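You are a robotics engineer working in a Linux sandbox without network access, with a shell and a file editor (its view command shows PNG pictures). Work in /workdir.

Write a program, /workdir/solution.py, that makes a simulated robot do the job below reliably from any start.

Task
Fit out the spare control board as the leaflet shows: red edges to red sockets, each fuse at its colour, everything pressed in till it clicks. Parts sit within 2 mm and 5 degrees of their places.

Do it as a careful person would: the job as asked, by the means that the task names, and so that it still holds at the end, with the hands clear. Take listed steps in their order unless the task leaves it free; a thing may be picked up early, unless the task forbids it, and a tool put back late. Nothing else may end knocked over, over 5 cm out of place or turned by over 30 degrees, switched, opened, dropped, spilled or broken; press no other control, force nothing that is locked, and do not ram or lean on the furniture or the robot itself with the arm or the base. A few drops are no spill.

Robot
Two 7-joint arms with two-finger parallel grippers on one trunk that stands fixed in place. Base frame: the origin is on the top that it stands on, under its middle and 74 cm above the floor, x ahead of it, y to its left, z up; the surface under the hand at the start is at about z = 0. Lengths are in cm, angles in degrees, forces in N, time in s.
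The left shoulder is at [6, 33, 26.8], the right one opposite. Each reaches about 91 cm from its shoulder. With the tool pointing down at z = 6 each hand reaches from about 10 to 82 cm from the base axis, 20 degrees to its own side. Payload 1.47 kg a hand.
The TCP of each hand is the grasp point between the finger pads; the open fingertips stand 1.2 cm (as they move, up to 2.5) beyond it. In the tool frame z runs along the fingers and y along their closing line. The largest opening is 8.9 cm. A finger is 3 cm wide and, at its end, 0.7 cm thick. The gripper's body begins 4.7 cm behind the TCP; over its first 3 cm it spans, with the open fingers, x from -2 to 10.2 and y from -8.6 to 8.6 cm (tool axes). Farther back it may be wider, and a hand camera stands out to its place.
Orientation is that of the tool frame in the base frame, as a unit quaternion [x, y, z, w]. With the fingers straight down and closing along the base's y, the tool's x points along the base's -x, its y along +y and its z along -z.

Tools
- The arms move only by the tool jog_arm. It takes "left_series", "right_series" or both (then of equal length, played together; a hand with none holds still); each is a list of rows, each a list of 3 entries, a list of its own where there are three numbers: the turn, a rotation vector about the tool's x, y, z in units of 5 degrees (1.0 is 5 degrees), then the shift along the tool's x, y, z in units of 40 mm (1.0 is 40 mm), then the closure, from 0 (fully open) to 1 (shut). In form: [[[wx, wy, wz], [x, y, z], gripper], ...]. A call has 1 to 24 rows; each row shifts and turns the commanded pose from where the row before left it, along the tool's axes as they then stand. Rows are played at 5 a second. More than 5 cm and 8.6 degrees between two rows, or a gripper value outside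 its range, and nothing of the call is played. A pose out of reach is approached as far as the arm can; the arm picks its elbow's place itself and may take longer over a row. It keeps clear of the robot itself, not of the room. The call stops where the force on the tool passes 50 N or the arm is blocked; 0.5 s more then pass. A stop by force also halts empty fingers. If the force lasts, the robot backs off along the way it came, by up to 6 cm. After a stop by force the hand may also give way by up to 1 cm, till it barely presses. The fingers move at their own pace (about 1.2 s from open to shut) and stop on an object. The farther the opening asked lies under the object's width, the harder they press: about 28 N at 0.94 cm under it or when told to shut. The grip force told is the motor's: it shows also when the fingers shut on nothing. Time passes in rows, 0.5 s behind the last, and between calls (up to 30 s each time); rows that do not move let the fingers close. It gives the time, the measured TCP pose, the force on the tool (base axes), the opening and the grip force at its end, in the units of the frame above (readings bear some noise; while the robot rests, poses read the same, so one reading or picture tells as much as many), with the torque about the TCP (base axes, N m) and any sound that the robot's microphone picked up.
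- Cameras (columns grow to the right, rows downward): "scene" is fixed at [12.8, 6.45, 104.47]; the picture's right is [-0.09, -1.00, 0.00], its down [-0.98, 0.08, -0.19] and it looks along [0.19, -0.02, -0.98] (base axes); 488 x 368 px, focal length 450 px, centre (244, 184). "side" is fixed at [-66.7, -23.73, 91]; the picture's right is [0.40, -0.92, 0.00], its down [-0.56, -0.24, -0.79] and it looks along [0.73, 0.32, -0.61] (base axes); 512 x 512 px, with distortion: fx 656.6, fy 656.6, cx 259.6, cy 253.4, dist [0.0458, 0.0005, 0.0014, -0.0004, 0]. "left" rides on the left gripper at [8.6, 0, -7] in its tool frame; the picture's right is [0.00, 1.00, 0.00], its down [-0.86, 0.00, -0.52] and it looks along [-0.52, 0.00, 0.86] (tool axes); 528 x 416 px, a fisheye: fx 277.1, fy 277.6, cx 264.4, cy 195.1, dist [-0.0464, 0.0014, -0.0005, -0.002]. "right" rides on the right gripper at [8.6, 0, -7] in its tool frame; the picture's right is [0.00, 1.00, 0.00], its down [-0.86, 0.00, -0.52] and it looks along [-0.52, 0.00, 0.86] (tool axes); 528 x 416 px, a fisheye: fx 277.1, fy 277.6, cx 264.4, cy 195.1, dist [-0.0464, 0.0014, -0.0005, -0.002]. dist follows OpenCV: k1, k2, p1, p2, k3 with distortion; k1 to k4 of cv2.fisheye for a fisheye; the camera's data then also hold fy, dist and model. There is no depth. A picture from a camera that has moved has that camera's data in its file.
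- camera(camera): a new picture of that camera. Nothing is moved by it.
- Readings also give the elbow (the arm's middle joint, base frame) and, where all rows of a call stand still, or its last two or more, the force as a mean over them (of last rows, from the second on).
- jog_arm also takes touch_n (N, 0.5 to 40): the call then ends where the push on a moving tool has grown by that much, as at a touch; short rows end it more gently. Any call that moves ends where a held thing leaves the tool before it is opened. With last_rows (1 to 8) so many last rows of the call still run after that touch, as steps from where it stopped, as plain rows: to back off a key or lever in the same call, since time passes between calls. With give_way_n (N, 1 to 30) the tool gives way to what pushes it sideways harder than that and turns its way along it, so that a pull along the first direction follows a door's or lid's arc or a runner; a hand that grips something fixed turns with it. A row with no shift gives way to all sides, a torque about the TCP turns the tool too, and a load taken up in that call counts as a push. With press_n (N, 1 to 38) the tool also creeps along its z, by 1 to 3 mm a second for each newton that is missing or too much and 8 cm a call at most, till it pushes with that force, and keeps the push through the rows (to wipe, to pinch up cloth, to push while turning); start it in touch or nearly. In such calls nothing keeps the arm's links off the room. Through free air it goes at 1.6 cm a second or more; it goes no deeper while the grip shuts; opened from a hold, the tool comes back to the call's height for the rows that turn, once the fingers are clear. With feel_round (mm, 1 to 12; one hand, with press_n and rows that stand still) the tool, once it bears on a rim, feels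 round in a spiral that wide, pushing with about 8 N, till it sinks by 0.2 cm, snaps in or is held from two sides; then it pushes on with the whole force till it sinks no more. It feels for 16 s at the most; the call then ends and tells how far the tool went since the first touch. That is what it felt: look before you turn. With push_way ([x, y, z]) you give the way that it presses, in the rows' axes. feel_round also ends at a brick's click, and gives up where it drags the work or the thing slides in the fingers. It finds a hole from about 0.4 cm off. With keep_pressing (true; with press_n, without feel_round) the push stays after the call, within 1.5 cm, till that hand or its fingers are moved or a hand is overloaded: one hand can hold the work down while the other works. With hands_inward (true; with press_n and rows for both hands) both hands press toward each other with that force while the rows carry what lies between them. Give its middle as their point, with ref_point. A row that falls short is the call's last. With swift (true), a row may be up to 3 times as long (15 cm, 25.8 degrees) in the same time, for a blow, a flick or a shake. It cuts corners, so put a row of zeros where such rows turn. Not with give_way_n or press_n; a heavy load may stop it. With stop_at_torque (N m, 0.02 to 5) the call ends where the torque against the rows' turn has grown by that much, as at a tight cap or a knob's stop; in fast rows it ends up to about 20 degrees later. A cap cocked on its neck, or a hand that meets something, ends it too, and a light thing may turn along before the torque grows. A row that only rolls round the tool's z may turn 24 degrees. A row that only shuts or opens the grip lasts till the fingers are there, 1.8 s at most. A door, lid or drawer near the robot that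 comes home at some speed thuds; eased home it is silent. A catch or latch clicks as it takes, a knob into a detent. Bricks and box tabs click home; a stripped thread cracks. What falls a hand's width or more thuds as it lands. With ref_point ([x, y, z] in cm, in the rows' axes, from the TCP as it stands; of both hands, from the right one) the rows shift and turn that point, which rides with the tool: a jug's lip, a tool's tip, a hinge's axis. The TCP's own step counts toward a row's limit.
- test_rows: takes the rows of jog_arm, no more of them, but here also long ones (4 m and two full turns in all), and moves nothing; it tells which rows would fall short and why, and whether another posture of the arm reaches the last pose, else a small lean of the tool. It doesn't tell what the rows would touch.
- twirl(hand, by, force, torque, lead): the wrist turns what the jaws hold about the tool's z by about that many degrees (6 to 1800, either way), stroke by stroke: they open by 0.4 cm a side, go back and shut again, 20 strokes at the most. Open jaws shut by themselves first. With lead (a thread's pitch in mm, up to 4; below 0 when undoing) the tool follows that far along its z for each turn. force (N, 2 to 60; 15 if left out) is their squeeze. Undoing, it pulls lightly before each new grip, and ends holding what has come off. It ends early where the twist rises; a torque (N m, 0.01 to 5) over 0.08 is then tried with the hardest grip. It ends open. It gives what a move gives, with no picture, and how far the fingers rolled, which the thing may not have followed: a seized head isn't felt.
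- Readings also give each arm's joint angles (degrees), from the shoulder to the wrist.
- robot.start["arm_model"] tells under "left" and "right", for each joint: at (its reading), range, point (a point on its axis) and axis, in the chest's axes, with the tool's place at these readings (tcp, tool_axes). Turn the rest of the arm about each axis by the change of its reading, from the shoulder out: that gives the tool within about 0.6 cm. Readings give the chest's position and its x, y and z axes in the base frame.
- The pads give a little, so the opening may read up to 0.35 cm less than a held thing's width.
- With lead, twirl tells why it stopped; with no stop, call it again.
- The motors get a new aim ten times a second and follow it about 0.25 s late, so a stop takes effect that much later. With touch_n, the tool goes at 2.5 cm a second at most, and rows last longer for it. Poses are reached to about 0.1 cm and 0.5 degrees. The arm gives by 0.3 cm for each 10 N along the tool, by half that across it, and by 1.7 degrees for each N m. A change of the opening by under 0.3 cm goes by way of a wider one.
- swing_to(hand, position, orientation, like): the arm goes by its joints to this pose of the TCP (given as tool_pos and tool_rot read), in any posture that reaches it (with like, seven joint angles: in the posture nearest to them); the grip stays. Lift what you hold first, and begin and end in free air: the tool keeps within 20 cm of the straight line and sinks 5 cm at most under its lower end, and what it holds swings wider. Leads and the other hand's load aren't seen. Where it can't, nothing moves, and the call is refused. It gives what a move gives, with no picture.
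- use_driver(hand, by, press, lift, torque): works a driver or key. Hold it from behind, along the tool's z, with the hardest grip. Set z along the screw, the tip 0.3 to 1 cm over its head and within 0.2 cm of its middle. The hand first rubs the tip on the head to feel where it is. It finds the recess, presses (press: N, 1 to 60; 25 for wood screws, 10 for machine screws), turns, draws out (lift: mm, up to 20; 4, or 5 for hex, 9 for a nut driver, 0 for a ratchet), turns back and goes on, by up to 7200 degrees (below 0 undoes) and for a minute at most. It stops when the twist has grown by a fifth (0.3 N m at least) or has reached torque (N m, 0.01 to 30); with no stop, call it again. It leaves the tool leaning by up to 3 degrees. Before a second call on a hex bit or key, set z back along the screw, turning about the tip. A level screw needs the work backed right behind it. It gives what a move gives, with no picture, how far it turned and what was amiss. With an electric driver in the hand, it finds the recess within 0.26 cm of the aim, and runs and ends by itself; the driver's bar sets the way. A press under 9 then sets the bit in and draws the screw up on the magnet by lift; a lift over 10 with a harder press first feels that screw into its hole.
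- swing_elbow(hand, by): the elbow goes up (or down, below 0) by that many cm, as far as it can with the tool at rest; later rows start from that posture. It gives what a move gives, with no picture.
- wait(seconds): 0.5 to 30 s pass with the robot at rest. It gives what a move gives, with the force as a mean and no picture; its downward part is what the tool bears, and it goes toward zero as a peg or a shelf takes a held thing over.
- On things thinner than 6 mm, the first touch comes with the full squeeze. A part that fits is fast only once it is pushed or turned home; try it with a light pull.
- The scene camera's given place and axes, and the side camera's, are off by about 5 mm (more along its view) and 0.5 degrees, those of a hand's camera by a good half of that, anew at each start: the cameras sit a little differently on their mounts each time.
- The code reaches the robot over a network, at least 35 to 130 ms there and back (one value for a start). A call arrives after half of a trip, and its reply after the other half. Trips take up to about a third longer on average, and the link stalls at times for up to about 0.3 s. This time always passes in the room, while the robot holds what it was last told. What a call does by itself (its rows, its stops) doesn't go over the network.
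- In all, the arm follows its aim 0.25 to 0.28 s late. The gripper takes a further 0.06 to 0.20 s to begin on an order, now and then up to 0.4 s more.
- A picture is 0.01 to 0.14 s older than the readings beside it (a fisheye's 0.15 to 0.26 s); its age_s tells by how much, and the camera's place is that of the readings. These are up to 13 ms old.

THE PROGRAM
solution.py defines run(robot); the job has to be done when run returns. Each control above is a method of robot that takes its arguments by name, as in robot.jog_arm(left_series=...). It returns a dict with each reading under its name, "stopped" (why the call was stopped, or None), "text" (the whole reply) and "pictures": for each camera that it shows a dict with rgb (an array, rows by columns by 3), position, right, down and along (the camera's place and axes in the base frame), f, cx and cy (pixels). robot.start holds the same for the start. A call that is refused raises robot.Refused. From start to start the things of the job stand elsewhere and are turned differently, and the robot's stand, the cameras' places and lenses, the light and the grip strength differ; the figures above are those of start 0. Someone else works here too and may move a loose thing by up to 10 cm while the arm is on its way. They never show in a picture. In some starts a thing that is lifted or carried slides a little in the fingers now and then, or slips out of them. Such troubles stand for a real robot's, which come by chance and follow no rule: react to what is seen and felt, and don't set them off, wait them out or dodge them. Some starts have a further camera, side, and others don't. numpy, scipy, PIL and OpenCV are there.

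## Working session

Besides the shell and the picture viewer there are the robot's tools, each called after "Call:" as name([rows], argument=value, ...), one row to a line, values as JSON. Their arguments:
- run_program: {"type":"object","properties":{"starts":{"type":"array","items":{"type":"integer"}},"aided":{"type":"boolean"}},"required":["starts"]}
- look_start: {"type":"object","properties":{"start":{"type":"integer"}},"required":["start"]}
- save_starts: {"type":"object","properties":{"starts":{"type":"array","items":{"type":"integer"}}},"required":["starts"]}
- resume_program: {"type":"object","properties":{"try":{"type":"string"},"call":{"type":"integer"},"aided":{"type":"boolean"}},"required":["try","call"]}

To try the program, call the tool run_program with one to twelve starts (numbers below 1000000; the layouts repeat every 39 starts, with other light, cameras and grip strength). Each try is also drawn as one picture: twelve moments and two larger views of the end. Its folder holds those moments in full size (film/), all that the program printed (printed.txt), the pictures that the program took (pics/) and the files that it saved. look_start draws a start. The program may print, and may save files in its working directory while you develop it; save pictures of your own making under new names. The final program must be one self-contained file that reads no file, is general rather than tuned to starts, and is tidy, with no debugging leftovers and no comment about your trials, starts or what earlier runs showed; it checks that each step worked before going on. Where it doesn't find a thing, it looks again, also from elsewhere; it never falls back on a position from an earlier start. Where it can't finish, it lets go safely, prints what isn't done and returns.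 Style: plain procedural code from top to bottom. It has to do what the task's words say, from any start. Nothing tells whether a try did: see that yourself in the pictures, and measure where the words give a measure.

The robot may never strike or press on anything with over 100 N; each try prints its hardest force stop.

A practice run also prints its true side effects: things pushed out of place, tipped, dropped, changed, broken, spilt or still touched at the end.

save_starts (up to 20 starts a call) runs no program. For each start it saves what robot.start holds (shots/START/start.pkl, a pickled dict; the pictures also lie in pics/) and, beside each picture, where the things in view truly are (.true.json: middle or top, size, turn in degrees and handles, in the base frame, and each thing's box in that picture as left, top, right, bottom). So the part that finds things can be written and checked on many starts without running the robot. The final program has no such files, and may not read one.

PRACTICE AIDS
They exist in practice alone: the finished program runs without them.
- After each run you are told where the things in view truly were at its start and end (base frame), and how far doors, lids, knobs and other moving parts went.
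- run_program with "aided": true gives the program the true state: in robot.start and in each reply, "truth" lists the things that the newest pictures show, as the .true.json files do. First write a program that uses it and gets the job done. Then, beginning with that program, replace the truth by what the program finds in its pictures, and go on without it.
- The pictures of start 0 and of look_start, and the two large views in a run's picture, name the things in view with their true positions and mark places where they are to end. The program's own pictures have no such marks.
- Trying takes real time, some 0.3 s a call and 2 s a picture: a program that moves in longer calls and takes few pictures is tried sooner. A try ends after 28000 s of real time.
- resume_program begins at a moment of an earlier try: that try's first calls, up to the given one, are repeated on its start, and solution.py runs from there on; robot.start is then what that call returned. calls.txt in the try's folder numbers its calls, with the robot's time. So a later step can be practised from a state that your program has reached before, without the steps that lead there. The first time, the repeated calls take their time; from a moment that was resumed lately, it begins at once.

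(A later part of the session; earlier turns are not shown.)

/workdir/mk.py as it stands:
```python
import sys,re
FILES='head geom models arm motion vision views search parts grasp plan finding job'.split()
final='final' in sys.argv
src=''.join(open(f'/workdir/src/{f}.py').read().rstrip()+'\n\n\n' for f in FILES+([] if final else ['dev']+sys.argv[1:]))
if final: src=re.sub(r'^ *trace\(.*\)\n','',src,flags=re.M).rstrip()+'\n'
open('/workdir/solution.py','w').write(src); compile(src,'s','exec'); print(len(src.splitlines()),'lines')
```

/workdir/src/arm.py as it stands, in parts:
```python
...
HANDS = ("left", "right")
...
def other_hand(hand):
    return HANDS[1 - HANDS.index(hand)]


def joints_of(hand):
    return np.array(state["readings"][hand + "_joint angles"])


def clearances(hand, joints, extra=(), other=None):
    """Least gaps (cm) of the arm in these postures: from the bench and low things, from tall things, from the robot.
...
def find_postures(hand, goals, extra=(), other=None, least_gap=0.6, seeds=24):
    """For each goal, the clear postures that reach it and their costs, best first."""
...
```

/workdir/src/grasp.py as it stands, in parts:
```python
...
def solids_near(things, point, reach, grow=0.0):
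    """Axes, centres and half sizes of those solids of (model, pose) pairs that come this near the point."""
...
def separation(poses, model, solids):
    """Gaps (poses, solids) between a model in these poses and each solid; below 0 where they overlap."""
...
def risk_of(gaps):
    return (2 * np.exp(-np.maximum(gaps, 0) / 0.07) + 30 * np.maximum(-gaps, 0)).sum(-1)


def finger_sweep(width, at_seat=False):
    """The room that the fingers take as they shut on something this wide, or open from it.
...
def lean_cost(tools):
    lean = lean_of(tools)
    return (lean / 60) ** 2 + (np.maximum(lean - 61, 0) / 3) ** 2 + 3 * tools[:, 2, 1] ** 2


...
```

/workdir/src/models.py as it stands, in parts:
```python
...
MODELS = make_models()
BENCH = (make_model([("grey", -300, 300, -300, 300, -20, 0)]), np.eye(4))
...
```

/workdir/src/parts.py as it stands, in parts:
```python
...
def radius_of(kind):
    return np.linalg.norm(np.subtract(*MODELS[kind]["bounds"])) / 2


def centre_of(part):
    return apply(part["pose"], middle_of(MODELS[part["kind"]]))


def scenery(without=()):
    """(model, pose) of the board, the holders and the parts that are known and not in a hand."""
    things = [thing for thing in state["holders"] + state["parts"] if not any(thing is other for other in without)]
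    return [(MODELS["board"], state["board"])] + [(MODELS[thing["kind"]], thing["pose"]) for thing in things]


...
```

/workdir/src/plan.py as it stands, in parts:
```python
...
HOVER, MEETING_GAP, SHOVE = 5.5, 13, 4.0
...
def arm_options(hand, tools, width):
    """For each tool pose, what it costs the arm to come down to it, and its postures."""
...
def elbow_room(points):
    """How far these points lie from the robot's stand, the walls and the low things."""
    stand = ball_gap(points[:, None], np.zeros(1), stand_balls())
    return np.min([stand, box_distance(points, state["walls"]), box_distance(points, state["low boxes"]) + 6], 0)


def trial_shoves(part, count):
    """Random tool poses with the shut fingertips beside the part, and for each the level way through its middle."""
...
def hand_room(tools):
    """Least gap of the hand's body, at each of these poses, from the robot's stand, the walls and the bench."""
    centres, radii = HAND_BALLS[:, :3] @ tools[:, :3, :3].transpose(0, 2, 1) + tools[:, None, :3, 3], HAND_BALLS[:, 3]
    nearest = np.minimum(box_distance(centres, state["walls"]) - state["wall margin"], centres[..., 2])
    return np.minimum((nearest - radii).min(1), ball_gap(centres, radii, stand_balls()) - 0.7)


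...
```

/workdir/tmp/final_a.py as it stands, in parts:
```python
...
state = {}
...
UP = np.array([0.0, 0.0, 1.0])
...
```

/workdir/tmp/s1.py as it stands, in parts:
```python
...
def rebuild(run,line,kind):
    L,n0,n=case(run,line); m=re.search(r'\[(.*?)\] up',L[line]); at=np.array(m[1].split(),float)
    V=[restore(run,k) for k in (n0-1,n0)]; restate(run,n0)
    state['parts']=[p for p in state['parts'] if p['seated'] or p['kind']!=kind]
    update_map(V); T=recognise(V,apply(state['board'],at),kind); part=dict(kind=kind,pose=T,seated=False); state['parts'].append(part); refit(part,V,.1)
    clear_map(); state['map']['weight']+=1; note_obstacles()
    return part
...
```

```bash
cd /workdir && cat src/head.py src/arm.py src/motion.py
```

```text
"""Fits out the spare control board: five drivers, three fuses, terminal block, radio, host module and fan bridge.

The hands' cameras find the board, the leaflet and the loose parts by fitting box models to their pictures.
Each part is picked up, turned over if need be (from hand to hand, or by way of the bench), lined up over its
socket, pressed in till it clicks, and looked at once more. Lengths are in cm and angles in degrees.
"""

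import time

import cv2
import numpy as np
from scipy.ndimage import gaussian_filter
from scipy.spatial.transform import Rotation

# All that is known of the robot and the things round it.
state = {}
# ---------------------------------------------------------------- arms: kinematics and clearance

HANDS = ("left", "right")
# Balls (link, x, y, z, radius) that cover the right arm standing straight up, from its shoulder;
# the left arm is its mirror image.
ARM_BALLS = np.array([
    [2, 0, 8, 0, 6.0], [2, 0, 8, 9, 6.0], [2, 0, 0, 11, 5.8], [3, 0, 0, 20, 5.4], [3, 4.5, 0, 28.5, 5.6],
    [4, 5.3, -9, 29.3, 5.2], [4, 0, -8, 36, 5.2], [4, -2.5, 0, 39, 5.0], [4, -2.5, 0, 45, 4.6],
    [5, -2.5, -2, 50, 4.4], [5, -2.5, -6.5, 54, 3.4], [5, -2.5, -7.5, 59, 3.4], [5, -2.5, -7, 63.5, 4.2],
    [6, -2.5, 0, 63.5, 4.8], [6, -6.5, 0, 63.5, 4.8], [6, -10.1, 0, 63, 4.8], [6, -10.1, 0, 69, 4.4]])
# Balls (x, y, z, radius) that cover the gripper's body, knuckles and camera, in the tool frame.
HAND_BALLS = np.array([
    [0, 0, -15, 4.4], [0, 0, -11.5, 4.2], [0, 3.2, -7.7, 3.0], [0, -3.2, -7.7, 3.0], [0, 0, -7.7, 3.0],
    [8.6, 0, -7.5, 1.9], [5.5, 0, -9, 1.6], [-4.0, 0, -9.8, 2.6],
    [0, 6.5, -5.5, 2.2], [0, -6.5, -5.5, 2.2]])
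EASY_RANGE = np.array([[-160, 160], [-52, 70], [-85, 85], [40, 168], [-105, 105], [-50, 145], [-170, 170]])
JOINT_WEIGHTS = np.array([1, 1, 0.8, 0.8, 0.5, 0.5, 0.3])
TRUNK_BALLS = np.array([[0, 0, 3, 6], [4, 0, 9, 3.8], [-1, 0, 9, 5], [-6, 0, 9, 5]]
                       + [[-0.2 * (z - 10), 0, z, 3.0] for z in range(14, 95, 4)], float)


def read_arm_model(hand):
    """Joint axes and tool frame of the arm standing straight up, in the base frame."""
    model = state["readings"]["arm_model"][hand]
    chest = frame(np.array(state["readings"]["chest axes"]).T, state["readings"]["chest position"])
    points, axes, T = [], [], chest
    for point, axis, angle in zip(np.array(model["point"]), np.array(model["axis"]), model["at"]):
        points.append(apply(T, point))
        axes.append(unit(T[:3, :3] @ axis))
        rot = turn(axis, -angle)
        T = T @ frame(rot, point - rot @ point)
    u, _, vt = np.linalg.svd(np.array(model["tool_axes"]).T)
    tool = T @ frame(u @ vt, model["tcp"])
    axes = np.array(axes)
    cross = np.cross(np.eye(3)[None], axes[:, None, :])
    links = np.r_[ARM_BALLS[:, 0], np.full(len(HAND_BALLS), 7)].astype(int) - 1
    mirror = [1, 1 if hand == "right" else -1, 1]
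    centres = np.vstack([ARM_BALLS[:, 1:4] * mirror + points[0], apply(tool, HAND_BALLS[:, :3])])
    foot = points[0][:2]
    column = [np.r_[foot, z, 6.3] for z in (0, 6, 12, 18, 24, 28)] + [np.r_[foot - [6.5, 0], 2.5, 3.6]]
    return {"points": np.array(points), "axes": axes, "cross": cross, "cross2": cross @ cross, "tool": tool,
            "range": np.array(model["range"]), "links": links, "centres": centres,
            "radii": np.r_[ARM_BALLS[:, 4], HAND_BALLS[:, 3]], "column": np.array(column)}


def link_frames(hand, joints):
    """For postures (n, 7): turns (n, 7, 3, 3) and shifts (n, 7, 3) of the links from the straight arm."""
    arm = state["arms"][hand]
    a = np.radians(np.atleast_2d(joints))[..., None, None]
    own = np.eye(3) + np.sin(a) * arm["cross"] + (1 - np.cos(a)) * arm["cross2"]
    shift = arm["points"] - (own @ arm["points"][..., None])[..., 0]
    for i in range(1, 7):
        shift[:, i] = shift[:, i - 1] + (own[:, i - 1] @ shift[:, i, :, None])[..., 0]
        own[:, i] = own[:, i - 1] @ own[:, i]
    return own, shift


def tool_frames(hand, joints):
    rot, shift = link_frames(hand, joints)
    T = np.tile(np.eye(4), (len(rot), 1, 1))
    T[:, :3, :3], T[:, :3, 3] = rot[:, 6], shift[:, 6]
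    return T @ state["arms"][hand]["tool"]


def solve_postures(hand, goals, seeds, rounds=30):
    """Postures near the seeds (n, 7) that put the tool at the goals, and which of them get there."""
    arm = state["arms"][hand]
    q = np.array(seeds, float).reshape(-1, 7)
    goals = np.broadcast_to(goals, (len(q), 4, 4))
    reached = np.zeros(len(q), bool)
    todo = np.arange(len(q))
    for _ in range(rounds):
        rot, shift = link_frames(hand, q[todo])
        tip = rot[:, 6] @ arm["tool"][:3, 3] + shift[:, 6]
        rest = goals[todo, :3, :3] @ (rot[:, 6] @ arm["tool"][:3, :3]).transpose(0, 2, 1)
        error = np.hstack([(goals[todo, :3, 3] - tip) / 30, rotation_vector(rest)])
        size = np.linalg.norm(error, axis=1)
        reached[todo] = size < 0.002
        axes = (rot @ arm["axes"][..., None])[..., 0]
        points = (rot @ arm["points"][..., None])[..., 0] + shift
        J = np.concatenate([np.cross(axes, tip[:, None] - points) / 30, axes], 2)
        error *= np.minimum(1, 0.6 / (size + 1e-9))[:, None]
        step = J @ np.linalg.solve(J.transpose(0, 2, 1) @ J + 0.003 * np.eye(6), error[..., None])
        moved = q[todo] + np.degrees(step[..., 0])
        moved[:, ::2] = (moved[:, ::2] + 180) % 360 - 180
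        moved[:, 1::2] = np.clip(moved[:, 1::2], arm["range"][1::2, 0], arm["range"][1::2, 1])
        q[todo] = moved
        todo = todo[size >= 0.002]
        if not len(todo):
            break
    return q, reached & (joint_margin(hand, q) > 0)


def joint_margin(hand, joints):
    limits = state["arms"][hand]["range"]
    return np.minimum(joints - limits[:, 0], limits[:, 1] - joints).min(-1)


def arm_balls(hand, joints):
    arm = state["arms"][hand]
    rot, shift = link_frames(hand, joints)
    return (rot[:, arm["links"]] @ arm["centres"][..., None])[..., 0] + shift[:, arm["links"]]


def box_distance(points, boxes):
    """Least signed distance of points (..., 3) from boxes given as (frame, half sizes)."""
    least = np.full(points.shape[:-1], 99.0)
    for T, half in boxes:
        out = np.abs((points - T[:3, 3]) @ T[:3, :3]) - half
        least = np.minimum(least, np.linalg.norm(np.maximum(out, 0), axis=-1) + np.minimum(out.max(-1), 0))
    return least


def ball_gap(centres, radii, others):
    """Least gap between balls (n, k, 3) and fixed balls (m, 4)."""
    squared = (centres ** 2).sum(-1)[..., None] - 2 * centres @ others[:, :3].T + (others[:, :3] ** 2).sum(-1)
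    return (np.sqrt(np.maximum(squared, 0)) - others[:, 3] - radii[:, None]).min((1, 2))


def stand_balls():
    return np.vstack([TRUNK_BALLS] + [state["arms"][hand]["column"] for hand in HANDS])


def other_hand(hand):
    return HANDS[1 - HANDS.index(hand)]


def joints_of(hand):
    return np.array(state["readings"][hand + "_joint angles"])


def clearances(hand, joints, extra=(), other=None):
    """Least gaps (cm) of the arm in these postures: from the bench and low things, from tall things, from the robot.

    extra holds further balls in the tool frame; other is the other arm's posture, if it counts.
    """
    arm = state["arms"][hand]
    joints = np.atleast_2d(joints)
    centres, radii, links = arm_balls(hand, joints), arm["radii"], arm["links"]
    if len(extra):
        extra = np.array(extra, float)
        tools = tool_frames(hand, joints)
        more = (tools[:, None, :3, :3] @ extra[:, :3, None])[..., 0] + tools[:, None, :3, 3]
        centres, radii = np.concatenate([centres, more], 1), np.r_[radii, extra[:, 3]]
        links = np.r_[links, np.full(len(extra), 6)]
    below = centres[..., 2].copy()
    near = below - radii < 9
    below[near] = np.minimum(below[near], box_distance(centres[near], state["low boxes"]))
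    own = [ball_gap(centres, radii, np.vstack([TRUNK_BALLS, state["arms"][other_hand(hand)]["column"]])) - 0.7,
           ball_gap(centres[:, links >= 4], radii[links >= 4], arm["column"]) - 1.2]
    for upper, lower in ((links == 1, links >= 4), (links == 2, links >= 5), ((links == 3) | (links == 4), links == 6)):
        between = np.linalg.norm(centres[:, upper, None] - centres[:, None, lower], axis=-1)
        own.append((between - radii[upper, None] - radii[lower]).min((1, 2)) - 1.5)
    if other is not None:
        name = other_hand(hand)
        balls = np.c_[arm_balls(name, other)[0], state["arms"][name]["radii"]]
        own.append(ball_gap(centres, radii, np.vstack([balls, np.r_[tool_frames(name, other)[0, :3, 3], 6.0]])) - 3)
    tall = (box_distance(centres, state["walls"]) - radii).min(1)
    return np.c_[(below - radii).min(1), tall - state["wall margin"], np.min(own, 0)]


def travel_balls(hand):
    """Balls round the fingers and what they hold, for moves through free air."""
    half = state["readings"][hand + "_finger_gap"] / 2 + 0.4
    balls = [[0, half, 0.8, 2.2], [0, -half, 0.8, 2.2]]
    part = state["held"][hand]
    if part is not None:
        lo, hi = MODELS[part["kind"]]["bounds"]
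        radius = np.linalg.norm((hi - lo)[1:]) / 2 + 0.3
        for x in np.linspace(lo[0], hi[0], 5)[[1, 3]]:
            balls.append(np.r_[apply(part["in_hand"], np.r_[x, (lo + hi)[1:] / 2]), radius])
    return np.array(balls)


def posture_cost(hand, joints, gaps):
    """Low for postures with room to spare, far from the joints' limits, with the elbow up and nothing twisted."""
    limits = state["arms"][hand]["range"]
    margins = np.minimum(joints - limits[:, 0], limits[:, 1] - joints)
    rot, shift = link_frames(hand, joints)
    elbow = (rot[:, 3] @ state["arms"][hand]["points"][3] + shift[:, 3])[:, 2]
    twisted = np.maximum(0, np.maximum(EASY_RANGE[:, 0] - joints, joints - EASY_RANGE[:, 1])).sum(1)
    return ((np.maximum(0, 1 - margins / 25) ** 2).sum(1) * 4 + np.maximum(0, 1 - gaps.min(1) / 4) ** 2 * 4
            + np.maximum(0, 1 - np.abs(joints[:, 5]) / 25) ** 2 + twisted / 12
            + (56 - elbow) / 15 + (joints[:, 4] / 110) ** 2 + (joints[:, 2] / 110) ** 2)


def find_postures(hand, goals, extra=(), other=None, least_gap=0.6, seeds=24):
    """For each goal, the clear postures that reach it and their costs, best first."""
    arm = state["arms"][hand]
    goals = np.array(goals).reshape(-1, 4, 4)
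    q = state["random"].normal([0, 10, 0, 110, 0, 50, 0], [35, 30, 40, 30, 55, 45, 130], (len(goals), seeds, 7))
    toward = goals[:, :3, 3] - 20 * goals[:, :3, 2] - arm["points"][0]
    q[..., 0] += (np.degrees(np.arctan2(toward[:, 1], toward[:, 0])) * arm["axes"][0, 2])[:, None]
    q[:, 0] = joints_of(hand)
    q = np.clip(q.reshape(-1, 7), arm["range"][:, 0], arm["range"][:, 1])
    q, good = solve_postures(hand, np.repeat(goals, seeds, 0), q)
    good &= joint_margin(hand, q) > 5
    cost = np.full(len(q), np.inf)
    if good.any():
        gaps = clearances(hand, q[good], extra, other)
        cost[good] = np.where(gaps.min(1) >= least_gap, posture_cost(hand, q[good], gaps), np.inf)
    found = []
    for postures, costs in zip(q.reshape(-1, seeds, 7), cost.reshape(-1, seeds)):
        order = np.argsort(costs)[:np.isfinite(costs).sum()]
        found.append((postures[order], costs[order]))
    return found


def travel_gaps(hand, joints, zone):
    """Clearances for a move through free air; the edge of the zone, a box for the tool to stay in, counts as tall."""
    gaps = clearances(hand, joints, travel_balls(hand), joints_of(other_hand(hand)))
    if zone is not None:
        outside = box_distance(tool_frames(hand, joints)[:, :3, 3], [zone])
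        gaps[:, 1] = np.minimum(gaps[:, 1], np.maximum(4.5 - outside, 0))
    return gaps


def way_is_clear(hand, start, goal, ends):
    """Whether a straight joint move keeps off everything; near the ends of its path it may be as close as they are."""
    postures, end_gaps, zone = ends
    q = np.linspace(start, goal, 3 + int(np.abs((goal - start) * JOINT_WEIGHTS).max() / 2))
    from_ends = np.linalg.norm((q[:, None] - postures) * JOINT_WEIGHTS, axis=-1)[..., None]
    needed = np.minimum([2.5, 2.5, 1.5], (end_gaps - 0.4 + from_ends / 15).min(1))
    return bool((travel_gaps(hand, q, zone) >= needed).all())


def grow_trees(hand, ends):
    """A chain of postures from one end to the other, found by growing a random tree from each; or None."""
    postures, random = ends[0], state["random"]
    trees = [[(q, None)] for q in postures]
    for tree, tool in zip(trees, tool_frames(hand, postures)):
        for rise in (5, 12, 22):
            q, good = solve_postures(hand, shifted(tool, rise * UP), tree[-1][0])
            if good[0] and way_is_clear(hand, tree[-1][0], q[0], ends):
                tree.append((q[0], len(tree) - 1))
    lowest, highest = np.minimum(EASY_RANGE[:, 0], postures.min(0)), np.maximum(EASY_RANGE[:, 1], postures.max(0))
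    for attempt in range(700):
        tree, target = trees[attempt % 2], trees[1 - attempt % 2]
        if attempt >= 1:
            aim = postures[0] + (postures[1] - postures[0]) * random.uniform() + random.normal(0, 15 + attempt / 12, 7)
            aim = np.clip(aim, lowest, highest)
            near = int(np.argmin([np.linalg.norm((q - aim) * JOINT_WEIGHTS) for q, _ in tree]))
            step = aim - tree[near][0]
            aim = tree[near][0] + step * min(1, 50 / np.linalg.norm(step * JOINT_WEIGHTS))
            if not way_is_clear(hand, tree[near][0], aim, ends):
                continue
            tree.append((aim, near))
        near = int(np.argmin([np.linalg.norm((q - tree[-1][0]) * JOINT_WEIGHTS) for q, _ in target]))
        if way_is_clear(hand, tree[-1][0], target[near][0], ends):
            halves = [[], []]
            for half, nodes, index in zip(halves, (tree, target), (len(tree) - 1, near)):
                while index is not None:
                    posture, index = nodes[index]
                    half.append(posture)
            return halves[attempt % 2][::-1] + halves[1 - attempt % 2]
    return None


def plan_path(hand, start, goal, zone):
    """Postures to pass, ending with the goal, such that straight joint moves between them are clear; or None."""
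    ends = np.array([start, goal]), travel_gaps(hand, [start, goal], zone), zone
    if ends[1][1].min() < -0.5:
        return None
    chain = [start, goal] if way_is_clear(hand, start, goal, ends) else grow_trees(hand, ends)
    for share in (0.6, 0.5, 0.3, 0.2, 0) if chain else ():
        i = 1
        while i < len(chain) - 1:
            before, here, after = chain[i - 1:i + 2]
            if way_is_clear(hand, before, after, ends):
                del chain[i]
                continue
            chord = (after - before) * JOINT_WEIGHTS
            along = np.clip((here - before) * JOINT_WEIGHTS @ chord / (chord @ chord), 0, 1)
            tighter = here + share * (before + along * (after - before) - here)
            if way_is_clear(hand, before, tighter, ends) and way_is_clear(hand, tighter, after, ends):
                chain[i] = tighter
            i += 1
    return chain and chain[1:]
# ---------------------------------------------------------------- moving the hands

FULL_GAP = 8.9


def call(name, **arguments):
    reply = getattr(state["robot"], name)(**arguments)
    state["readings"].update(reply)
    state["tool"] = {hand: tool_pose(hand) for hand in HANDS}
    heard = str(reply.get("heard"))
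    if "snap" in heard or "pop" in heard:
        state["clicked"] = heard.rfind("snap") > heard.rfind("pop")
    trace(name, arguments, reply)
    return reply


def tool_pose(hand):
    readings = state["readings"]
    return frame(Rotation.from_quat(readings[hand + "_tool_rot"]).as_matrix(), readings[hand + "_tool_pos"])


def rows_between(start, goal, closure, step):
    spin = rotation_vector(start[:3, :3].T @ goal[:3, :3])
    shift = goal[:3, 3] - start[:3, 3]
    count = max(1, int(np.ceil(max(np.linalg.norm(shift) / step, np.degrees(np.linalg.norm(spin)) / 6))))
    rows = []
    for i in range(count):
        rot = start[:3, :3] @ cv2.Rodrigues(spin * i / count)[0]
        rows.append([(np.degrees(spin) / count / 5).tolist(), (rot.T @ shift / count / 4).tolist(), closure])
    return rows


def jog(hand, *goals, step=1.0, rest=0, **options):
    """Leads the tool straight through the goals, then stands still for some rows; gives the last reply."""
    rows, start, closure = [], state["tool"][hand], state["closure"][hand]
    for goal in goals:
        rows += rows_between(start, goal, closure, step)
        start = goal
    rows += [[[0, 0, 0], [0, 0, 0], closure]] * rest
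    for i in range(0, len(rows), 24):
        reply = call("jog_arm", **{hand + "_series": rows[i:i + 24]}, **options)
        if reply["stopped"]:
            break
    return reply


def creep(hand, *goals, step=0.5, touch_n=6, rest=0):
    """A short, gentle move; with the tool set to give way it also ends closer to its goal."""
    return jog(hand, *goals, step=step, rest=rest, touch_n=touch_n, give_way_n=20)


def arrived(hand, goal):
    distance, angle = apart(state["tool"][hand], goal)
    return distance < 0.8 and angle < 3


def set_gap(hand, gap):
    state["closure"][hand] = float(np.clip(1 - gap / FULL_GAP, 0, 1))
    return jog(hand, rest=1)[hand + "_finger_gap"]


def swing(hand, posture, goal=None, depth=0):
    """One joint move to the posture; in halves where it is long, strays from the straight line, or is refused.

    A short piece that is still refused is jogged.
    Gives "there", "refused", "stopped", or "astray" if the arm took another posture.
    """
    start = joints_of(hand)
    poses = tool_frames(hand, np.linspace(start, posture, 9))
    tips, goal = poses[:, :3, 3], poses[-1] if goal is None else goal
    stray = np.linalg.norm(tips - np.linspace(tips[0], tips[-1], 9), axis=1).max()
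    if np.abs(posture - start).max() < 75 and stray < 12 and tips[:, 2].min() > min(tips[0, 2], tips[-1, 2]) - 3:
        try:
            reply = call("swing_to", hand=hand, position=goal[:3, 3].tolist(), like=posture.tolist(),
                         orientation=Rotation.from_matrix(goal[:3, :3]).as_quat().tolist())
            if reply["stopped"] or not arrived(hand, goal):
                return "stopped"
            meant, taken = arm_balls(hand, [posture, joints_of(hand)])
            return "there" if np.linalg.norm(meant - taken, axis=1).max() < 5 else "astray"
        except state["robot"].Refused:
            trace("refused", posture, "")
            pass
    if depth == 5:
        stopped = jog(hand, goal, step=2, touch_n=8)["stopped"]
        return "there" if arrived(hand, goal) else "stopped" if stopped else "refused"
    outcome = swing(hand, (start + posture) / 2, None, depth + 1)
    return swing(hand, posture, goal, depth + 1) if outcome == "there" else outcome


def travel(hand, goal, postures):
    """Brings the tool through free air to the goal, in the first of these postures that it can get to.

    A part is carried low and well over the bench where there is such a way.
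    """
    over_bench = (state["board"] @ frame(None, [0, -4, 0]), np.array([47, 24, 26]))
    for zone in [None] if state["held"][hand] is None else [over_bench, None]:
        for posture in postures[:4]:
            outcome = "refused"
            for passing in plan_path(hand, joints_of(hand), posture, zone) or []:
                outcome = swing(hand, passing, goal if passing is posture else None)
                if outcome != "there":
                    break
            trace("travel", (hand, posture, zone), outcome)
            if outcome == "stopped":
                jog(hand, shifted(state["tool"][hand], 3 * UP), touch_n=10)
                return False
            if outcome != "refused" and arrived(hand, goal):
                return True
    return False


def choose_parking(hand):
    """A folded posture, turned as far from the work as the room allows."""
    arm, best, least = state["arms"][hand], None, np.inf
    toward = state["board"][:3, 3] - arm["points"][0]
    facing = np.degrees(np.arctan2(toward[1], toward[0])) * arm["axes"][0, 2]
    work = [(state["board"] @ frame(None, [0, -2, 0]), np.array([36, 18, 60]))]
    for shoulder, elbow in ((-15, 125), (-25, 145), (-35, 130), (-42, 152)):
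        for way in (-1, 1):
            for roll in (-90, 0, 90, 160):
                q = np.tile([0.0, shoulder, 0, elbow, 0, 180 - shoulder - elbow, roll], (36, 1))
                q[:, 0] = np.clip(facing + way * 5 * np.arange(36), *EASY_RANGE[0])
                gaps = clearances(hand, q, [[0, 0, 0, 4.0]])[:, 1:].min(1)
                balls = arm_balls(hand, q)
                room = np.minimum(box_distance(balls, work)[:, arm["links"] >= 4].mean(1), 20)
                room += np.minimum(np.linalg.norm((balls - state["board"][:3, 3])[..., :2], axis=-1).min(1), 30)
                costs = (np.arange(36) / 4 - room + 4 * np.maximum(4 - gaps, 0)
                         + 4 * np.maximum(2.5 - np.minimum.accumulate(gaps), 0))
                if costs.min() < least:
                    best, least = q[costs.argmin()], costs.min()
    return best


def park(hand):
    posture = state["parking"][hand]
    pose = tool_frames(hand, posture)[0]
    return arrived(hand, pose) or travel(hand, pose, [posture] * 3)


def take_up(hand):
    """Makes this the working hand."""
    state["active"] = hand
    park(other_hand(hand))
```

```bash
cd /workdir && cat src/grasp.py && cat tmp/lab2.py tmp/p1.py tmp/sm.py tmp/fin.py tmp/lg.py
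```

```text
# ---------------------------------------------------------------- choosing grasps


def opening_for(width, tight=False):
    """How wide the fingers stand to pass something this wide; tight is for leaving a part in its seat."""
    return width + min(0.45 if tight else 0.8, width)


def solids_near(things, point, reach, grow=0.0):
    """Axes, centres and half sizes of those solids of (model, pose) pairs that come this near the point."""
    axes = np.concatenate([np.broadcast_to(T[:3, :3], (len(model["halves"]), 3, 3)) for model, T in things])
    centres = np.concatenate([apply(T, model["centres"]) for model, T in things])
    halves = np.concatenate([model["halves"] for model, _ in things]) + [grow, grow, 0]
    outside = np.abs(((point - centres)[:, None] @ axes)[:, 0]) - halves
    near = np.linalg.norm(np.maximum(outside, 0), axis=1) < reach
    return axes[near], centres[near], halves[near]


def separation(poses, model, solids):
    """Gaps (poses, solids) between a model in these poses and each solid; below 0 where they overlap."""
    axes, centres, halves = (np.float32(array) for array in solids)
    poses = np.float32(poses)
    own = axes.transpose(0, 2, 1) @ poses[:, None, :3, :3]
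    offsets = (centres - poses[:, None, :3, 3]) @ poses[:, :3, :3]
    straight = np.broadcast_to(np.eye(3, dtype=np.float32), own.shape)
    crossed = np.cross(straight[:, :, :, None], own[:, :, None]).reshape(*own.shape[:2], 9, 3)
    lengths = np.linalg.norm(crossed, axis=-1, keepdims=True)
    ways = np.concatenate([straight, own, np.where(lengths > 0.01, crossed / (lengths + 1e-9), straight[:, :, :1])], 2)
    reach = (np.abs(ways @ own.swapaxes(2, 3)) * halves[:, None]).sum(-1, keepdims=True)
    between = (ways * offsets[:, :, None]).sum(-1, keepdims=True)
    between = between - np.tensordot(ways, np.float32(model["centres"]), (3, 1))
    return (np.abs(between) - np.tensordot(np.abs(ways), np.float32(model["halves"]), (3, 1)) - reach).max(2).min(-1)


def risk_of(gaps):
    return (2 * np.exp(-np.maximum(gaps, 0) / 0.07) + 30 * np.maximum(-gaps, 0)).sum(-1)


def finger_sweep(width, at_seat=False):
    """The room that the fingers take as they shut on something this wide, or open from it.

    At the seat they open less, and must not straddle a neighbour that is as wide as the part.
    """
    tip, inner, outer = finger_tip(width), max(0, width / 2 - 0.35 * at_seat), opening_for(width, at_seat) / 2
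    return make_model([("black", -half, half, side * inner, side * (outer + thick), tip - 4.5, tip - back)
                       for side in (-1, 1) for half, thick, back in ((1.5, 0.62, 0), (0.8, 1.3, 0.7))])


def grips_of(kind, pressing):
    for width, depth, bottom, top, firm_axes, other_axes in GRIPS[kind]:
        half = np.array([width, depth, top - bottom]) / 2
        for axis in map("xyz".index, firm_axes + ("" if pressing else other_axes)):
            yield {"centre": (bottom + top) / 2 * UP, "half": half, "axis": axis, "width": 2 * half[axis]}


def grip_frames(grip, samples):
    """Tool frames in the part's frame for rows of (angle about the closing line, sideways shift, depth)."""
    closing, first, second = np.roll(np.eye(3), -grip["axis"], 0)
    angle = np.radians(samples[:, :1])
    along = np.cos(angle) * first + np.sin(angle) * second
    across = np.cross(closing, along)
    tools = np.tile(np.eye(4), (len(samples), 1, 1))
    tools[:, :3, 0], tools[:, :3, 1], tools[:, :3, 2] = across, closing, along
    tools[:, :3, 3] = grip["centre"] + across * samples[:, 1:2] + along * (samples[:, 2:3] - finger_tip(grip["width"]))
    return tools


def lean_of(tools):
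    return np.degrees(np.arccos(np.clip(-tools[:, 2, 2], -1, 1)))


def hold_cost(grip, tools, pressing):
    """Low where the pads cover much of the grip's faces and, for pressing the part in, lie near its upright.

    A flat grip must not be pressed at a slant, or it pivots.
    Also gives the bite: how far the faces reach in between the pads.
    """
    half, axis = grip["half"], grip["axis"]
    steps = [np.linspace(-1, 1, int(np.clip(half[i] * 16, 3, 40))) if i != axis else [0] for i in range(3)]
    face = grip["centre"] + grid(*steps).reshape(-1, 3) * half
    local = (face - tools[:, None, :3, 3]) @ tools[:, :3, :3]
    behind = finger_tip(grip["width"]) - local[..., 2]
    inside = np.minimum(1.5 - np.abs(local[..., 0]), np.minimum(behind, 2.6 - behind))
    bite = inside.max(1)
    weights = np.clip(inside / 0.15, 0, 1) + 1e-9
    weights /= weights.sum(1, keepdims=True)
    middle = weights @ face
    spread = np.sqrt((weights * ((face - middle[:, None]) ** 2).sum(-1)).sum(1))
    lever = np.linalg.norm(middle[:, :2], axis=1)
    cost = 1.5 * np.exp(-np.maximum(bite - 0.15, 0) / 0.12) + 80 * np.maximum(0.15 - bite, 0)
    cost += 0.2 / (np.maximum(bite, 0) + 0.3) + 0.1 / (spread + 0.05)
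    if pressing:
        cost += np.minimum(0.6 * (lever / (spread + 0.3)) ** 2, 4) + 0.5 * max(0, half[axis] / half[1 - axis] - 1.5)
        cost += 1.5 * (half[2] < 0.25) * (bite < 0.6) * (lean_of(tools) / 28) ** 4
    return cost, bite


def lean_cost(tools):
    lean = lean_of(tools)
    return (lean / 60) ** 2 + (np.maximum(lean - 61, 0) / 3) ** 2 + 3 * tools[:, 2, 1] ** 2


def find_grasps(kind, places, zone=(-20, 20), pressing=False):
    """Grasps that fit the part in all these places, each a pose and the solids round it; best first.

    zone gives the heights, on the part, between which the fingers have to stay.
    With pressing, the last place is the seat.
    """
    model, grasps, random = MODELS[kind], [], state["random"]
    for grip in grips_of(kind, pressing):
        axis, fingers = grip["axis"], finger_sweep(grip["width"])
        sweeps = [fingers] * (len(places) - 1) + [finger_sweep(grip["width"], pressing)]
        wider = (np.abs(model["centres"] - grip["centre"]) + model["halves"] - grip["half"])[:, axis] > 0.03
        centres = np.vstack([model["centres"][wider], (zone[0] - 20) * UP, (zone[1] + 20) * UP])
        halves = np.vstack([model["halves"][wider], np.full((2, 3), 20)])
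        own = np.tile(np.eye(3), (len(centres), 1, 1)), centres, halves
        angles = np.arange(0, 360, 10.0)[:, None]
        tools = grip_frames(grip, angles * [1, 0, 0])
        angles = angles[np.max([lean_cost(pose @ tools) for pose, _ in places], 0) < 12]
        if not len(angles) or (axis == 2 and zone[1] < 20):
            continue
        best = angles * [1, 0, 0]
        for spread in (1, 0.5, 0.25, 0.12, 0.06, 0.03):
            samples = best[:, None] + random.normal(0, spread * np.array([12, 1.2, 0.8]), (len(best), 32, 3))
            samples[:, 0] = best
            samples[..., 0] = np.clip(samples[..., 0], angles - 5, angles + 5)
            samples = samples.reshape(-1, 3)
            tools = grip_frames(grip, samples)
            costs, bites = hold_cost(grip, tools, pressing)
            costs += risk_of(separation(tools, fingers, own))
            for (pose, solids), sweep in zip(places, sweeps):
                costs += lean_cost(pose @ tools) + risk_of(separation(pose @ tools, sweep, solids))
            rows = np.arange(len(best)) * 32 + costs.reshape(-1, 32).argmin(1)
            best = samples[rows]
        grasps += [dict(grip, cost=costs[row], bite=bites[row], tool=tools[row] @ flip)
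                   for row in rows for flip in (np.eye(4), HALF_TURN) if costs[row] < 12]
    return sorted(grasps, key=lambda grasp: grasp["cost"])[:72]


exec(open('/workdir/tmp/lab.py').read())
def pics(run):
    return [f for f in sorted(glob.glob(f'/workdir/runs/{run}/pics/*.png'),key=lambda f:int(os.path.basename(f).split('_')[0])) if not os.path.basename(f).startswith('000')]
def restore(run,n):
    d=pickle.load(open(f'/workdir/runs/{run}/v{n:03d}.pkl','rb')); s=int(run.split('start')[1])
    if state.get('run')!=run:
        f=f'/workdir/runs/{run}/start.pkl'
        if os.path.exists(f):
            state.clear(); state.update(state_defaults,readings=pickle.load(open(f,'rb')),random=np.random.default_rng(0),sightings={h:[] for h in HANDS},fingertips={}); state['arms']={h:read_arm_model(h) for h in HANDS}
        else: begin(s)
        state.update(run=run,active='left',setbacks=0,tried=[],hints=[])
    state.update({k:v for k,v in d['state'].items() if v is not None}); state['readings'].update(d['readings'])
    state['tool']={h:tool_pose(h) for h in HANDS}
    pic=dict(d['pic'],rgb=cv2.imread(pics(run)[n-1])[:,:,::-1].copy())
    if state.get('board') is not None: note_obstacles()
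    return make_view(d['cam'],pic)
def closest(hand,q,other=None):
    arm=state['arms'][hand]; c=arm_balls(hand,q)[0]; r=arm['radii']; L=arm['links']; out={}
    def g(a,ra,b,rb): 
        d=np.linalg.norm(a[:,None]-b[None],axis=-1)-ra[:,None]-rb[None]; return round(d.min(),1)
    out['trunk']=g(c,r,TRUNK_BALLS[:,:3],TRUNK_BALLS[:,3]); o=state['arms'][other_hand(hand)]['column']; out['ocol']=g(c,r,o[:,:3],o[:,3])
    o=arm['column']; out['col']=g(c[L>=4],r[L>=4],o[:,:3],o[:,3])
    for n,(a,b) in dict(l1=(L==1,L>=4),l2=(L==2,L>=5),l34=((L==3)|(L==4),L==6)).items(): out[n]=g(c[a],r[a],c[b],r[b])
    out['wall']=[round((box_distance(c,[w])-r).min(),1) for w in state['walls']]
    return out,tool_frames(hand,q)[0][:3,3].round(1)
def restate(run,n):
    d=pickle.load(open(f'/workdir/runs/{run}/v{n:03d}.pkl','rb'))
    state.clear(); state.update(state_defaults,readings=pickle.load(open(f'/workdir/runs/{run}/start.pkl','rb')),random=np.random.default_rng(0),sightings={h:[] for h in HANDS},fingertips={}); state['arms']={h:read_arm_model(h) for h in HANDS}
    state.update(run=run,active=d['cam'],setbacks=0,tried=[],hints=[])
    state.update({k:v for k,v in d['state'].items() if v is not None}); state['readings'].update(d['readings'])
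    state['tool']={h:tool_pose(h) for h in HANDS}
    clear_map(); state['map']['weight']+=1; note_obstacles()
def put(hand,q): state['readings'][hand+'_joint angles']=list(q); state['tool'][hand]=tool_frames(hand,q)[0]
exec(open('/workdir/tmp/lab.py').read())
def world(s):
    st=begin(s); th=TRUTH[s]; L=next((t for t in th if t['name']=='leaflet'),None)
    if L is None: return False
    yaw=min((-90,-135),key=lambda y:abs((L['yaw']-y+45)%90-45))
    state['board']=frame(turn('z',yaw),L['centre'])@frame(None,[0,-30.9,-L['centre'][2]])
    state.update(active='left',setbacks=0,tried=[],hints=[],tool={h:tool_pose(h) for h in HANDS})
    LF=state['board']@frame(None,[0,30.9,0]); globals()['find_leaflet']=lambda v:LF; note_room([])
    fz=list(FUSES.values())
    state['holders']=[dict(kind=t['name'],pose=frame(turn('z',t['yaw']),np.array(t['centre'])*[1,1,0])) for t in th if t['name'].endswith('holder')][:2]
    for t in th:
        k=t['name']
        if k=='blade fuse':
            if not fz: continue
            k=fz.pop()
        if k not in GRIPS: continue
        rot=turn('z',t['yaw'])@turn('x' if 'fuse' in k or s%2 else 'y',t['tilt']*(1 if s%3 else -1))
        T=frame(rot,np.array(t['centre'])-rot@middle_of(MODELS[k]))
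        state['parts'].append(dict(kind=k,pose=settled(k,T),seated=False,tilt=t['tilt']))
    clear_map(); state['map']['weight']+=1; note_obstacles()
    state['parking']={h:choose_parking(h) for h in HANDS}
    return True
def desc(part,m):
    if m is None: return 'None'
    ln=lambda T:round(np.degrees(np.arccos(-T[2,2])))*(1 if T[2,0]>0 else -1)
    ds=lambda m:f"{m['hand'][0]} {m['cost']:.1f} g{m['axis']} b{m['bite']:.2f} {apply(m['tool'],[0,0,finger_tip(m['width'])]).round(1)}"
    if 'taker' in m: return f"HAND {ds(m)} ln {ln(part['pose']@m['tool'])} | {ds(m['taker'])} ln {ln(m['taker']['goal']@m['taker']['tool'])} meet {apply(inverse(state['board']),m['meeting'][:3,3]).round()} {ln(m['meeting']@m['tool'])} {ln(m['meeting']@m['taker']['tool'])}"
    return f"{'FIT' if m['fitting'] else 'down'} {ds(m)} ln {ln(part['pose']@m['tool'])}>{ln(m['goal']@m['tool'])}"
if len(sys.argv)>1 and sys.argv[0].endswith('p1.py'):
  for s in map(int,sys.argv[1:]):
    if not world(s): continue
    print('start',s)
    for kind,place,rim in STEPS:
        c=[p for p in loose_parts() if p['kind']==kind]
        if not c: continue
        part=c[0]
        if os.environ.get('K') and not kind.startswith(os.environ['K']):
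            part['pose']=state['board']@frame(None,place); part['seated']=True; continue
        for i in range(3):
            t=time.time(); part2,m=plan_move(part,place)
            if m is None or 'taker' in m or not m['fitting'] or m['cost']>3 or (os.environ.get('K') and kind.startswith(os.environ['K'])):
                print(re.sub(r' +',' ',f"{s} {kind} {part['tilt']} {apply(inverse(state['board']),centre_of(part)).round()[:2]} {desc(part,m)} {time.time()-t:.0f}s"),flush=True)
            if m is None: forget(part); break
            m=m.get('taker',m); part['pose']=m['goal']
            if m['fitting']: part['seated']=True; break
import sys,re,glob
# one line per attempt
for d in sorted(glob.glob('/workdir/runs/'+sys.argv[1]+'_start*'),key=lambda d:int(d.split('start')[1])):
    if len(sys.argv)>2 and d.split('start')[1] not in sys.argv[2:]: continue
    L=open(d+'/log.txt').read().splitlines(); out=[]; cur=None
    for i,l in enumerate(L):
        if l.startswith('PLAN'):
            m=re.match(r'PLAN (\w+) (\w+).*?(None|HAND|FIT|down) ?(\w)?',l); cur=f"{i}:{m[1][:4]} {m[3][0]}{m[4] or ''} "; out.append(cur)
        elif not out: continue
        elif 'over seat' in l: out[-1]+='o'
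        elif 'HEARD' in l: out[-1]+={'snap':'!','pop':'(pop)'}.get(l.split('HEARD ')[1].split()[0],'('+l.split('HEARD ')[1].split()[0]+')')
        elif l.startswith('SEATED'): out[-1]+='S'
        elif 'refit' in l and 'bad' in l: out[-1]+='b'
        elif 'identify' in l: out[-1]+='I' if 'GOOD' in l else 'i'
        elif l.startswith('MOVED') and '-69.0' not in l: out[-1]+='M'
        elif l.startswith('REFUSED'): out[-1]+='R'
        elif 'Traceback' in l: out[-1]+='CRASH'
        if 'left the tool' in l and out: out[-1]+='(slip)'
    out=[re.sub(r'(.)\1{3,}',lambda m:f'{m[1]}x{len(m[0])}',o) for o in out]
    out=[re.sub(r'[iI]{5,}',lambda m:f'[{len(m[0])}id]',o) for o in out]
    print(d.split('/')[-1],' | '.join(out))
import sys,re,glob,numpy as np
P=[(x,2.5,2.9) for x in (-5.7,-3.6,-1.5,.6,2.7)]+[(6.2,y,2.655) for y in(-.8,-2.4,-4)]+[(6.3,2.7,2.695),(1.7,-2.6,2.51),(-3.9,-2.6,2.85),(-1.5,2.5,3.57)]
P=np.array(P)
for d in sorted(glob.glob('/workdir/runs/'+sys.argv[1]+'_start*'),key=lambda d:int(d.split('start')[1])):
    R={}; pushed=[]
    for l in open(d+'/log.txt'):
        if l.startswith('PLAN'): pushed=[]
        if 'pushed tool' in l: pushed.append([float(x) for x in l.split('[')[1].split()[:3]])
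        m=re.match(r'SEATED\? (\w+) \w+ \[(.*?)\].*err (-?\d+),(-?\d+),(-?\d+) tilt \d+/(\d+)',l)
        if m:
            t=np.array(m[2].split(),float)-np.array([m[3],m[4],m[5]],float)/100
            i=11 if m[1]=='fan' else np.linalg.norm(P[:11]-t,axis=1).argmin(); R[i]=(t-P[i],m[6],pushed[-2:])
    off=np.median([R[i][0] for i in R if i in(0,1,2,3,4,8,9,10)],0)
    print(d.split('start')[1],' '.join('%d:%d,%d,%d%s'%(i,*np.round(100*(R[i][0]-off)),'/'+R[i][1] if int(R[i][1])>1 else '')+('f' if R[i][2] and R[i][2][0][2]>.3 else '') for i in sorted(R)))
import sys,re
run=sys.argv[1]; pat=sys.argv[2] if len(sys.argv)>2 else ''; n=int(sys.argv[3]) if len(sys.argv)>3 else 60; full=len(sys.argv)>4
L=open(f'/workdir/runs/{run}/log.txt').read().splitlines()
if pat.isdigit(): i0=int(pat)
else: i0=next((i for i,l in enumerate(L) if re.search(pat,l)),0)
k=0
for i,l in enumerate(L[i0:],i0):
    if l.startswith('MOVED') and '-69.0' in l: continue
    if not full and (re.match(r' +(swi|jog) ',l) and 'HEARD' not in l and 'STOP' not in l or re.match(r' +pic',l)): continue
    l=re.sub(r' +',' ',l).replace('[ ','[').replace(' ]',']'); l=re.sub(r'stopped in row \d+ \(\w+ hand\): ','',l); l=re.sub(r' real \d+','',l); l=re.sub(r'(?<![\d])0\.',r'.',l)
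    print(i,l[:200]); k+=1
    if k>=n: break
```

```bash
cd /workdir && python mk.py && python tmp/lint.py | head
```

```text
2701 lines
unused top run
UNDEFINED jog step
UNDEFINED jog rest
UNDEFINED creep step
UNDEFINED creep touch_n
UNDEFINED creep rest
keys once ['_series', 'red hole']
```

```bash
cd /workdir && cat > tmp/s2.py <<'EOF'
exec(open('/workdir/tmp/s1.py').read())
for run,line,kind in (('028_start1',505,'blue fuse'),('028_start1',399,'blue fuse')):
    part=rebuild(run,line,kind); print(run,centre_of(part),part['pose'][:3,:3])
    print([ (np.round(T[:3,3]),h) for T,h in state['walls']], state['board'][:3,3])
    model, middle, fingers = MODELS[part["kind"]], centre_of(part), finger_sweep(0)
    own = solids_near([(model, part["pose"])], middle, 20)
    others = solids_near([BENCH] + scenery([part]), middle, radius_of(part["kind"]) + SHOVE + 3)
    starts, ways = trial_shoves(part, 12000)
    a=hand_room(starts) > 0.6; b=separation(starts, fingers, own).min(1) > 0.2
    print(a.sum(),b.sum(),(a&b).sum())
    free = np.flatnonzero(a&b)[:1200]
    starts, ways = starts[free], ways[free]
    shifts = SHOVE * ways / np.linalg.norm(ways, axis=1, keepdims=True)
    costs = lean_cost(starts) - np.minimum(elbow_room(middle + shifts), 14) / 2
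    ends, pushed, depths = starts.copy(), np.tile(part["pose"], (len(starts), 1, 1)), np.zeros(len(starts))
    for share in np.linspace(0, 1, 12):
        ends[:, :3, 3] = starts[:, :3, 3] + share * (ways + shifts)
        pushed[:, :3, 3] = part["pose"][:3, 3] + 0.25 * UP + share * shifts
        depths = np.maximum(depths, -separation(ends, fingers, own).min(1))
        costs += risk_of(separation(ends, fingers, others)) / 6 + 0.4 * (separation(pushed, model, others).min(1) < 0)
    costs += 40 * np.maximum(0.2 - depths, 0) - 2 * np.minimum(depths, 1) + 20 * (hand_room(ends) < 0.6)
    ch=np.argsort(costs)[:300]
    print(np.sort(costs)[[0,10,40,80,200,299]].round(1))
    for hand in HANDS:
        other = state["parking"][other_hand(hand)]
        q=np.tile(joints_of(hand),(1,1))
        kn=[[0, side * 1.5, -3.5, 2.0] for side in (-1, 1)]
        f=find_postures(hand,starts[ch],kn,other,-50,12)
        reach=np.array([len(p)>0 for p,c in f]); 
        g=np.array([clearances(hand,p,kn,other)[clearances(hand,p,kn,other).min(1).argmax()] if len(p) else [-99]*3 for p,c in f])
        print(hand,'reach',reach.sum(),'clear',(g.min(1)>.4).sum(),'by col',(g>.4).sum(0))
        c1,_=arm_options(hand,starts[ch],0); c2,_=arm_options(hand,ends[ch],0)
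        print(' opts',np.isfinite(c1).sum(),np.isfinite(c2).sum(),np.isfinite(c1+c2).sum(),np.sort(c1+c2+costs[ch])[:5].round(1),np.argsort(c1+c2+costs[ch])[:5])
        for i in np.argsort(-g.min(1))[:5]: print('   ',i,g[i].round(1),costs[ch[i]].round(1),starts[ch[i]][:3,2].round(2),starts[ch[i]][:3,0].round(2),shifts[ch[i]].round(1),c1[i],c2[i])
EOF
time python tmp/s2.py
```

```text
028_start1 [8.708 3.261 0.301] [[-0.977  0.039  0.211]
 [-0.214 -0.177 -0.961]
 [-0.    -0.983  0.181]]
[(array([ 99., -48.,   0.]), array([300,  50, 300])), (array([113.,  95.,  -0.]), array([ 50, 300, 300])), (array([-10., -73.,  13.]), array([28, 12, 14])), (array([55., -2., 13.]), array([21. , 16.3,  0.5])), (array([58., -6.,  7.]), array([21. ,  5. ,  6.6]))] [34.321 16.658  0.019]
1293 7679 891
[-4.  -3.7 -3.4 -3.1 -1.8 -0.4]
left reach 290 clear 230 by col [258 290 256]
 opts 78 150 17 [0.3 1.  1.1 1.1 1.2] [136 155 233 197 194]
    123 [ 3.1 16.2  3.1] -2.8 [-0.61 -0.52 -0.6 ] [-0.52 -0.3   0.8 ] [ 2.9 -2.7  0. ] inf 1.4132595282133995
    109 [ 3.  16.4  3.2] -2.8 [-0.62 -0.51 -0.6 ] [-0.55 -0.27  0.79] [ 3.  -2.6  0. ] inf 1.5309316218202988
    251 [ 2.9 18.2  2.9] -1.2 [-0.4  -0.65 -0.64] [-0.44 -0.48  0.76] [ 1.9 -3.5  0. ] inf inf
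    264 [ 2.8 14.6  3.5] -1.0 [-0.71 -0.25 -0.66] [-0.59 -0.3   0.75] [-0.8 -3.9  0. ] 0.3661602708910646 inf
    107 [ 2.8 16.3  2.9] -2.8 [-0.74 -0.3  -0.6 ] [-0.58 -0.16  0.8 ] [ 2.9 -2.7  0. ] inf 0.7818547686448701
right reach 300 clear 189 by col [268 293 215]
 opts 71 132 15 [0.4 0.4 0.5 0.6 0.7] [136 194 187 232 155]
    123 [3.1 8.1 3.1] -2.8 [-0.61 -0.52 -0.6 ] [-0.52 -0.3   0.8 ] [ 2.9 -2.7  0. ] inf 0.7951295128769624
    109 [3.  8.  3.2] -2.8 [-0.62 -0.51 -0.6 ] [-0.55 -0.27  0.79] [ 3.  -2.6  0. ] inf 0.7336318338625462
    264 [2.8 7.  3.5] -1.0 [-0.71 -0.25 -0.66] [-0.59 -0.3   0.75] [-0.8 -3.9  0. ] 0.41743298547381485 inf
    107 [2.8 8.6 2.9] -2.8 [-0.74 -0.3  -0.6 ] [-0.58 -0.16  0.8 ] [ 2.9 -2.7  0. ] inf 0.7196701838632863
    202 [2.7 8.  3.6] -1.8 [-0.75 -0.19 -0.63] [-0.64 -0.03  0.77] [ 1.  -3.9  0. ] 0.3312531685652773 inf
028_start1 [8.03  5.311 0.315] [[ 0.941 -0.049  0.334]
 [ 0.337  0.133 -0.932]
 [ 0.001  0.99   0.142]]
[(array([ 99., -48.,   0.]), array([300,  50, 300])), (array([113.,  95.,  -0.]), array([ 50, 300, 300])), (array([-10., -73.,  13.]), array([28, 12, 14])), (array([55., -2., 13.]), array([21. , 16.3,  0.5])), (array([58., -6.,  7.]), array([21. ,  5. ,  6.6]))] [34.321 16.658  0.019]
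1554 7562 1063
[-4.2 -4.  -3.8 -3.6 -2.7 -1.9]
left reach 264 clear 204 by col [254 264 209]
 opts 72 153 44 [-1.  -0.8 -0.7 -0.6 -0.6] [207 198 205 149 216]
    198 [ 3.2 18.1  3.7] -2.7 [-0.68 -0.35 -0.65] [-0.61 -0.23  0.76] [ 2.9 -2.8  0. ] 1.3073711945908653 0.6708283767041615
    245 [ 3.2 17.8  3.1] -2.3 [-0.63 -0.38 -0.68] [-0.49 -0.47  0.73] [ 2.1 -3.4  0. ] 0.7973239263324688 1.372132897870994
    162 [ 3.1 19.   3.7] -3.0 [-0.48 -0.64 -0.6 ] [-0.38 -0.46  0.8 ] [ 3.5 -1.9  0. ] inf 1.0584843942142645
    225 [ 3.  17.8  4.1] -2.5 [-0.61 -0.52 -0.6 ] [-0.52 -0.3   0.8 ] [ 2.9 -2.7  0. ] 3.696235946488243 1.3009788134590694
    279 [ 3.2 17.9  3. ] -2.1 [-0.72 -0.18 -0.67] [-0.66 -0.12  0.74] [ 1.7 -3.6  0. ] 0.6271493819692232 inf
right reach 300 clear 139 by col [290 278 144]
 opts 47 113 30 [-1.8 -1.5 -1.4 -1.4 -1. ] [198 146 216 152 272]
    198 [3.2 5.4 3.7] -2.7 [-0.68 -0.35 -0.65] [-0.61 -0.23  0.76] [ 2.9 -2.8  0. ] 0.424748764572434 0.49732704367528374
    279 [3.2 7.2 3. ] -2.1 [-0.72 -0.18 -0.67] [-0.66 -0.12  0.74] [ 1.7 -3.6  0. ] 0.27419325197541905 inf
    245 [3.2 8.  2.9] -2.3 [-0.63 -0.38 -0.68] [-0.49 -0.47  0.73] [ 2.1 -3.4  0. ] 0.3729209754978376 1.4770795894180568
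    216 [2.9 3.6 3.6] -2.6 [-0.74 -0.3  -0.6 ] [-0.58 -0.16  0.8 ] [ 2.9 -2.7  0. ] 0.4233811809791749 0.7379775642037297
    280 [3.  4.6 2.8] -2.1 [-0.64 -0.34 -0.69] [-0.55 -0.43  0.72] [ 1.4 -3.7  0. ] 0.6187030272976775 inf
real	0m8.755s
user	0m8.501s
sys	0m0.248s
```

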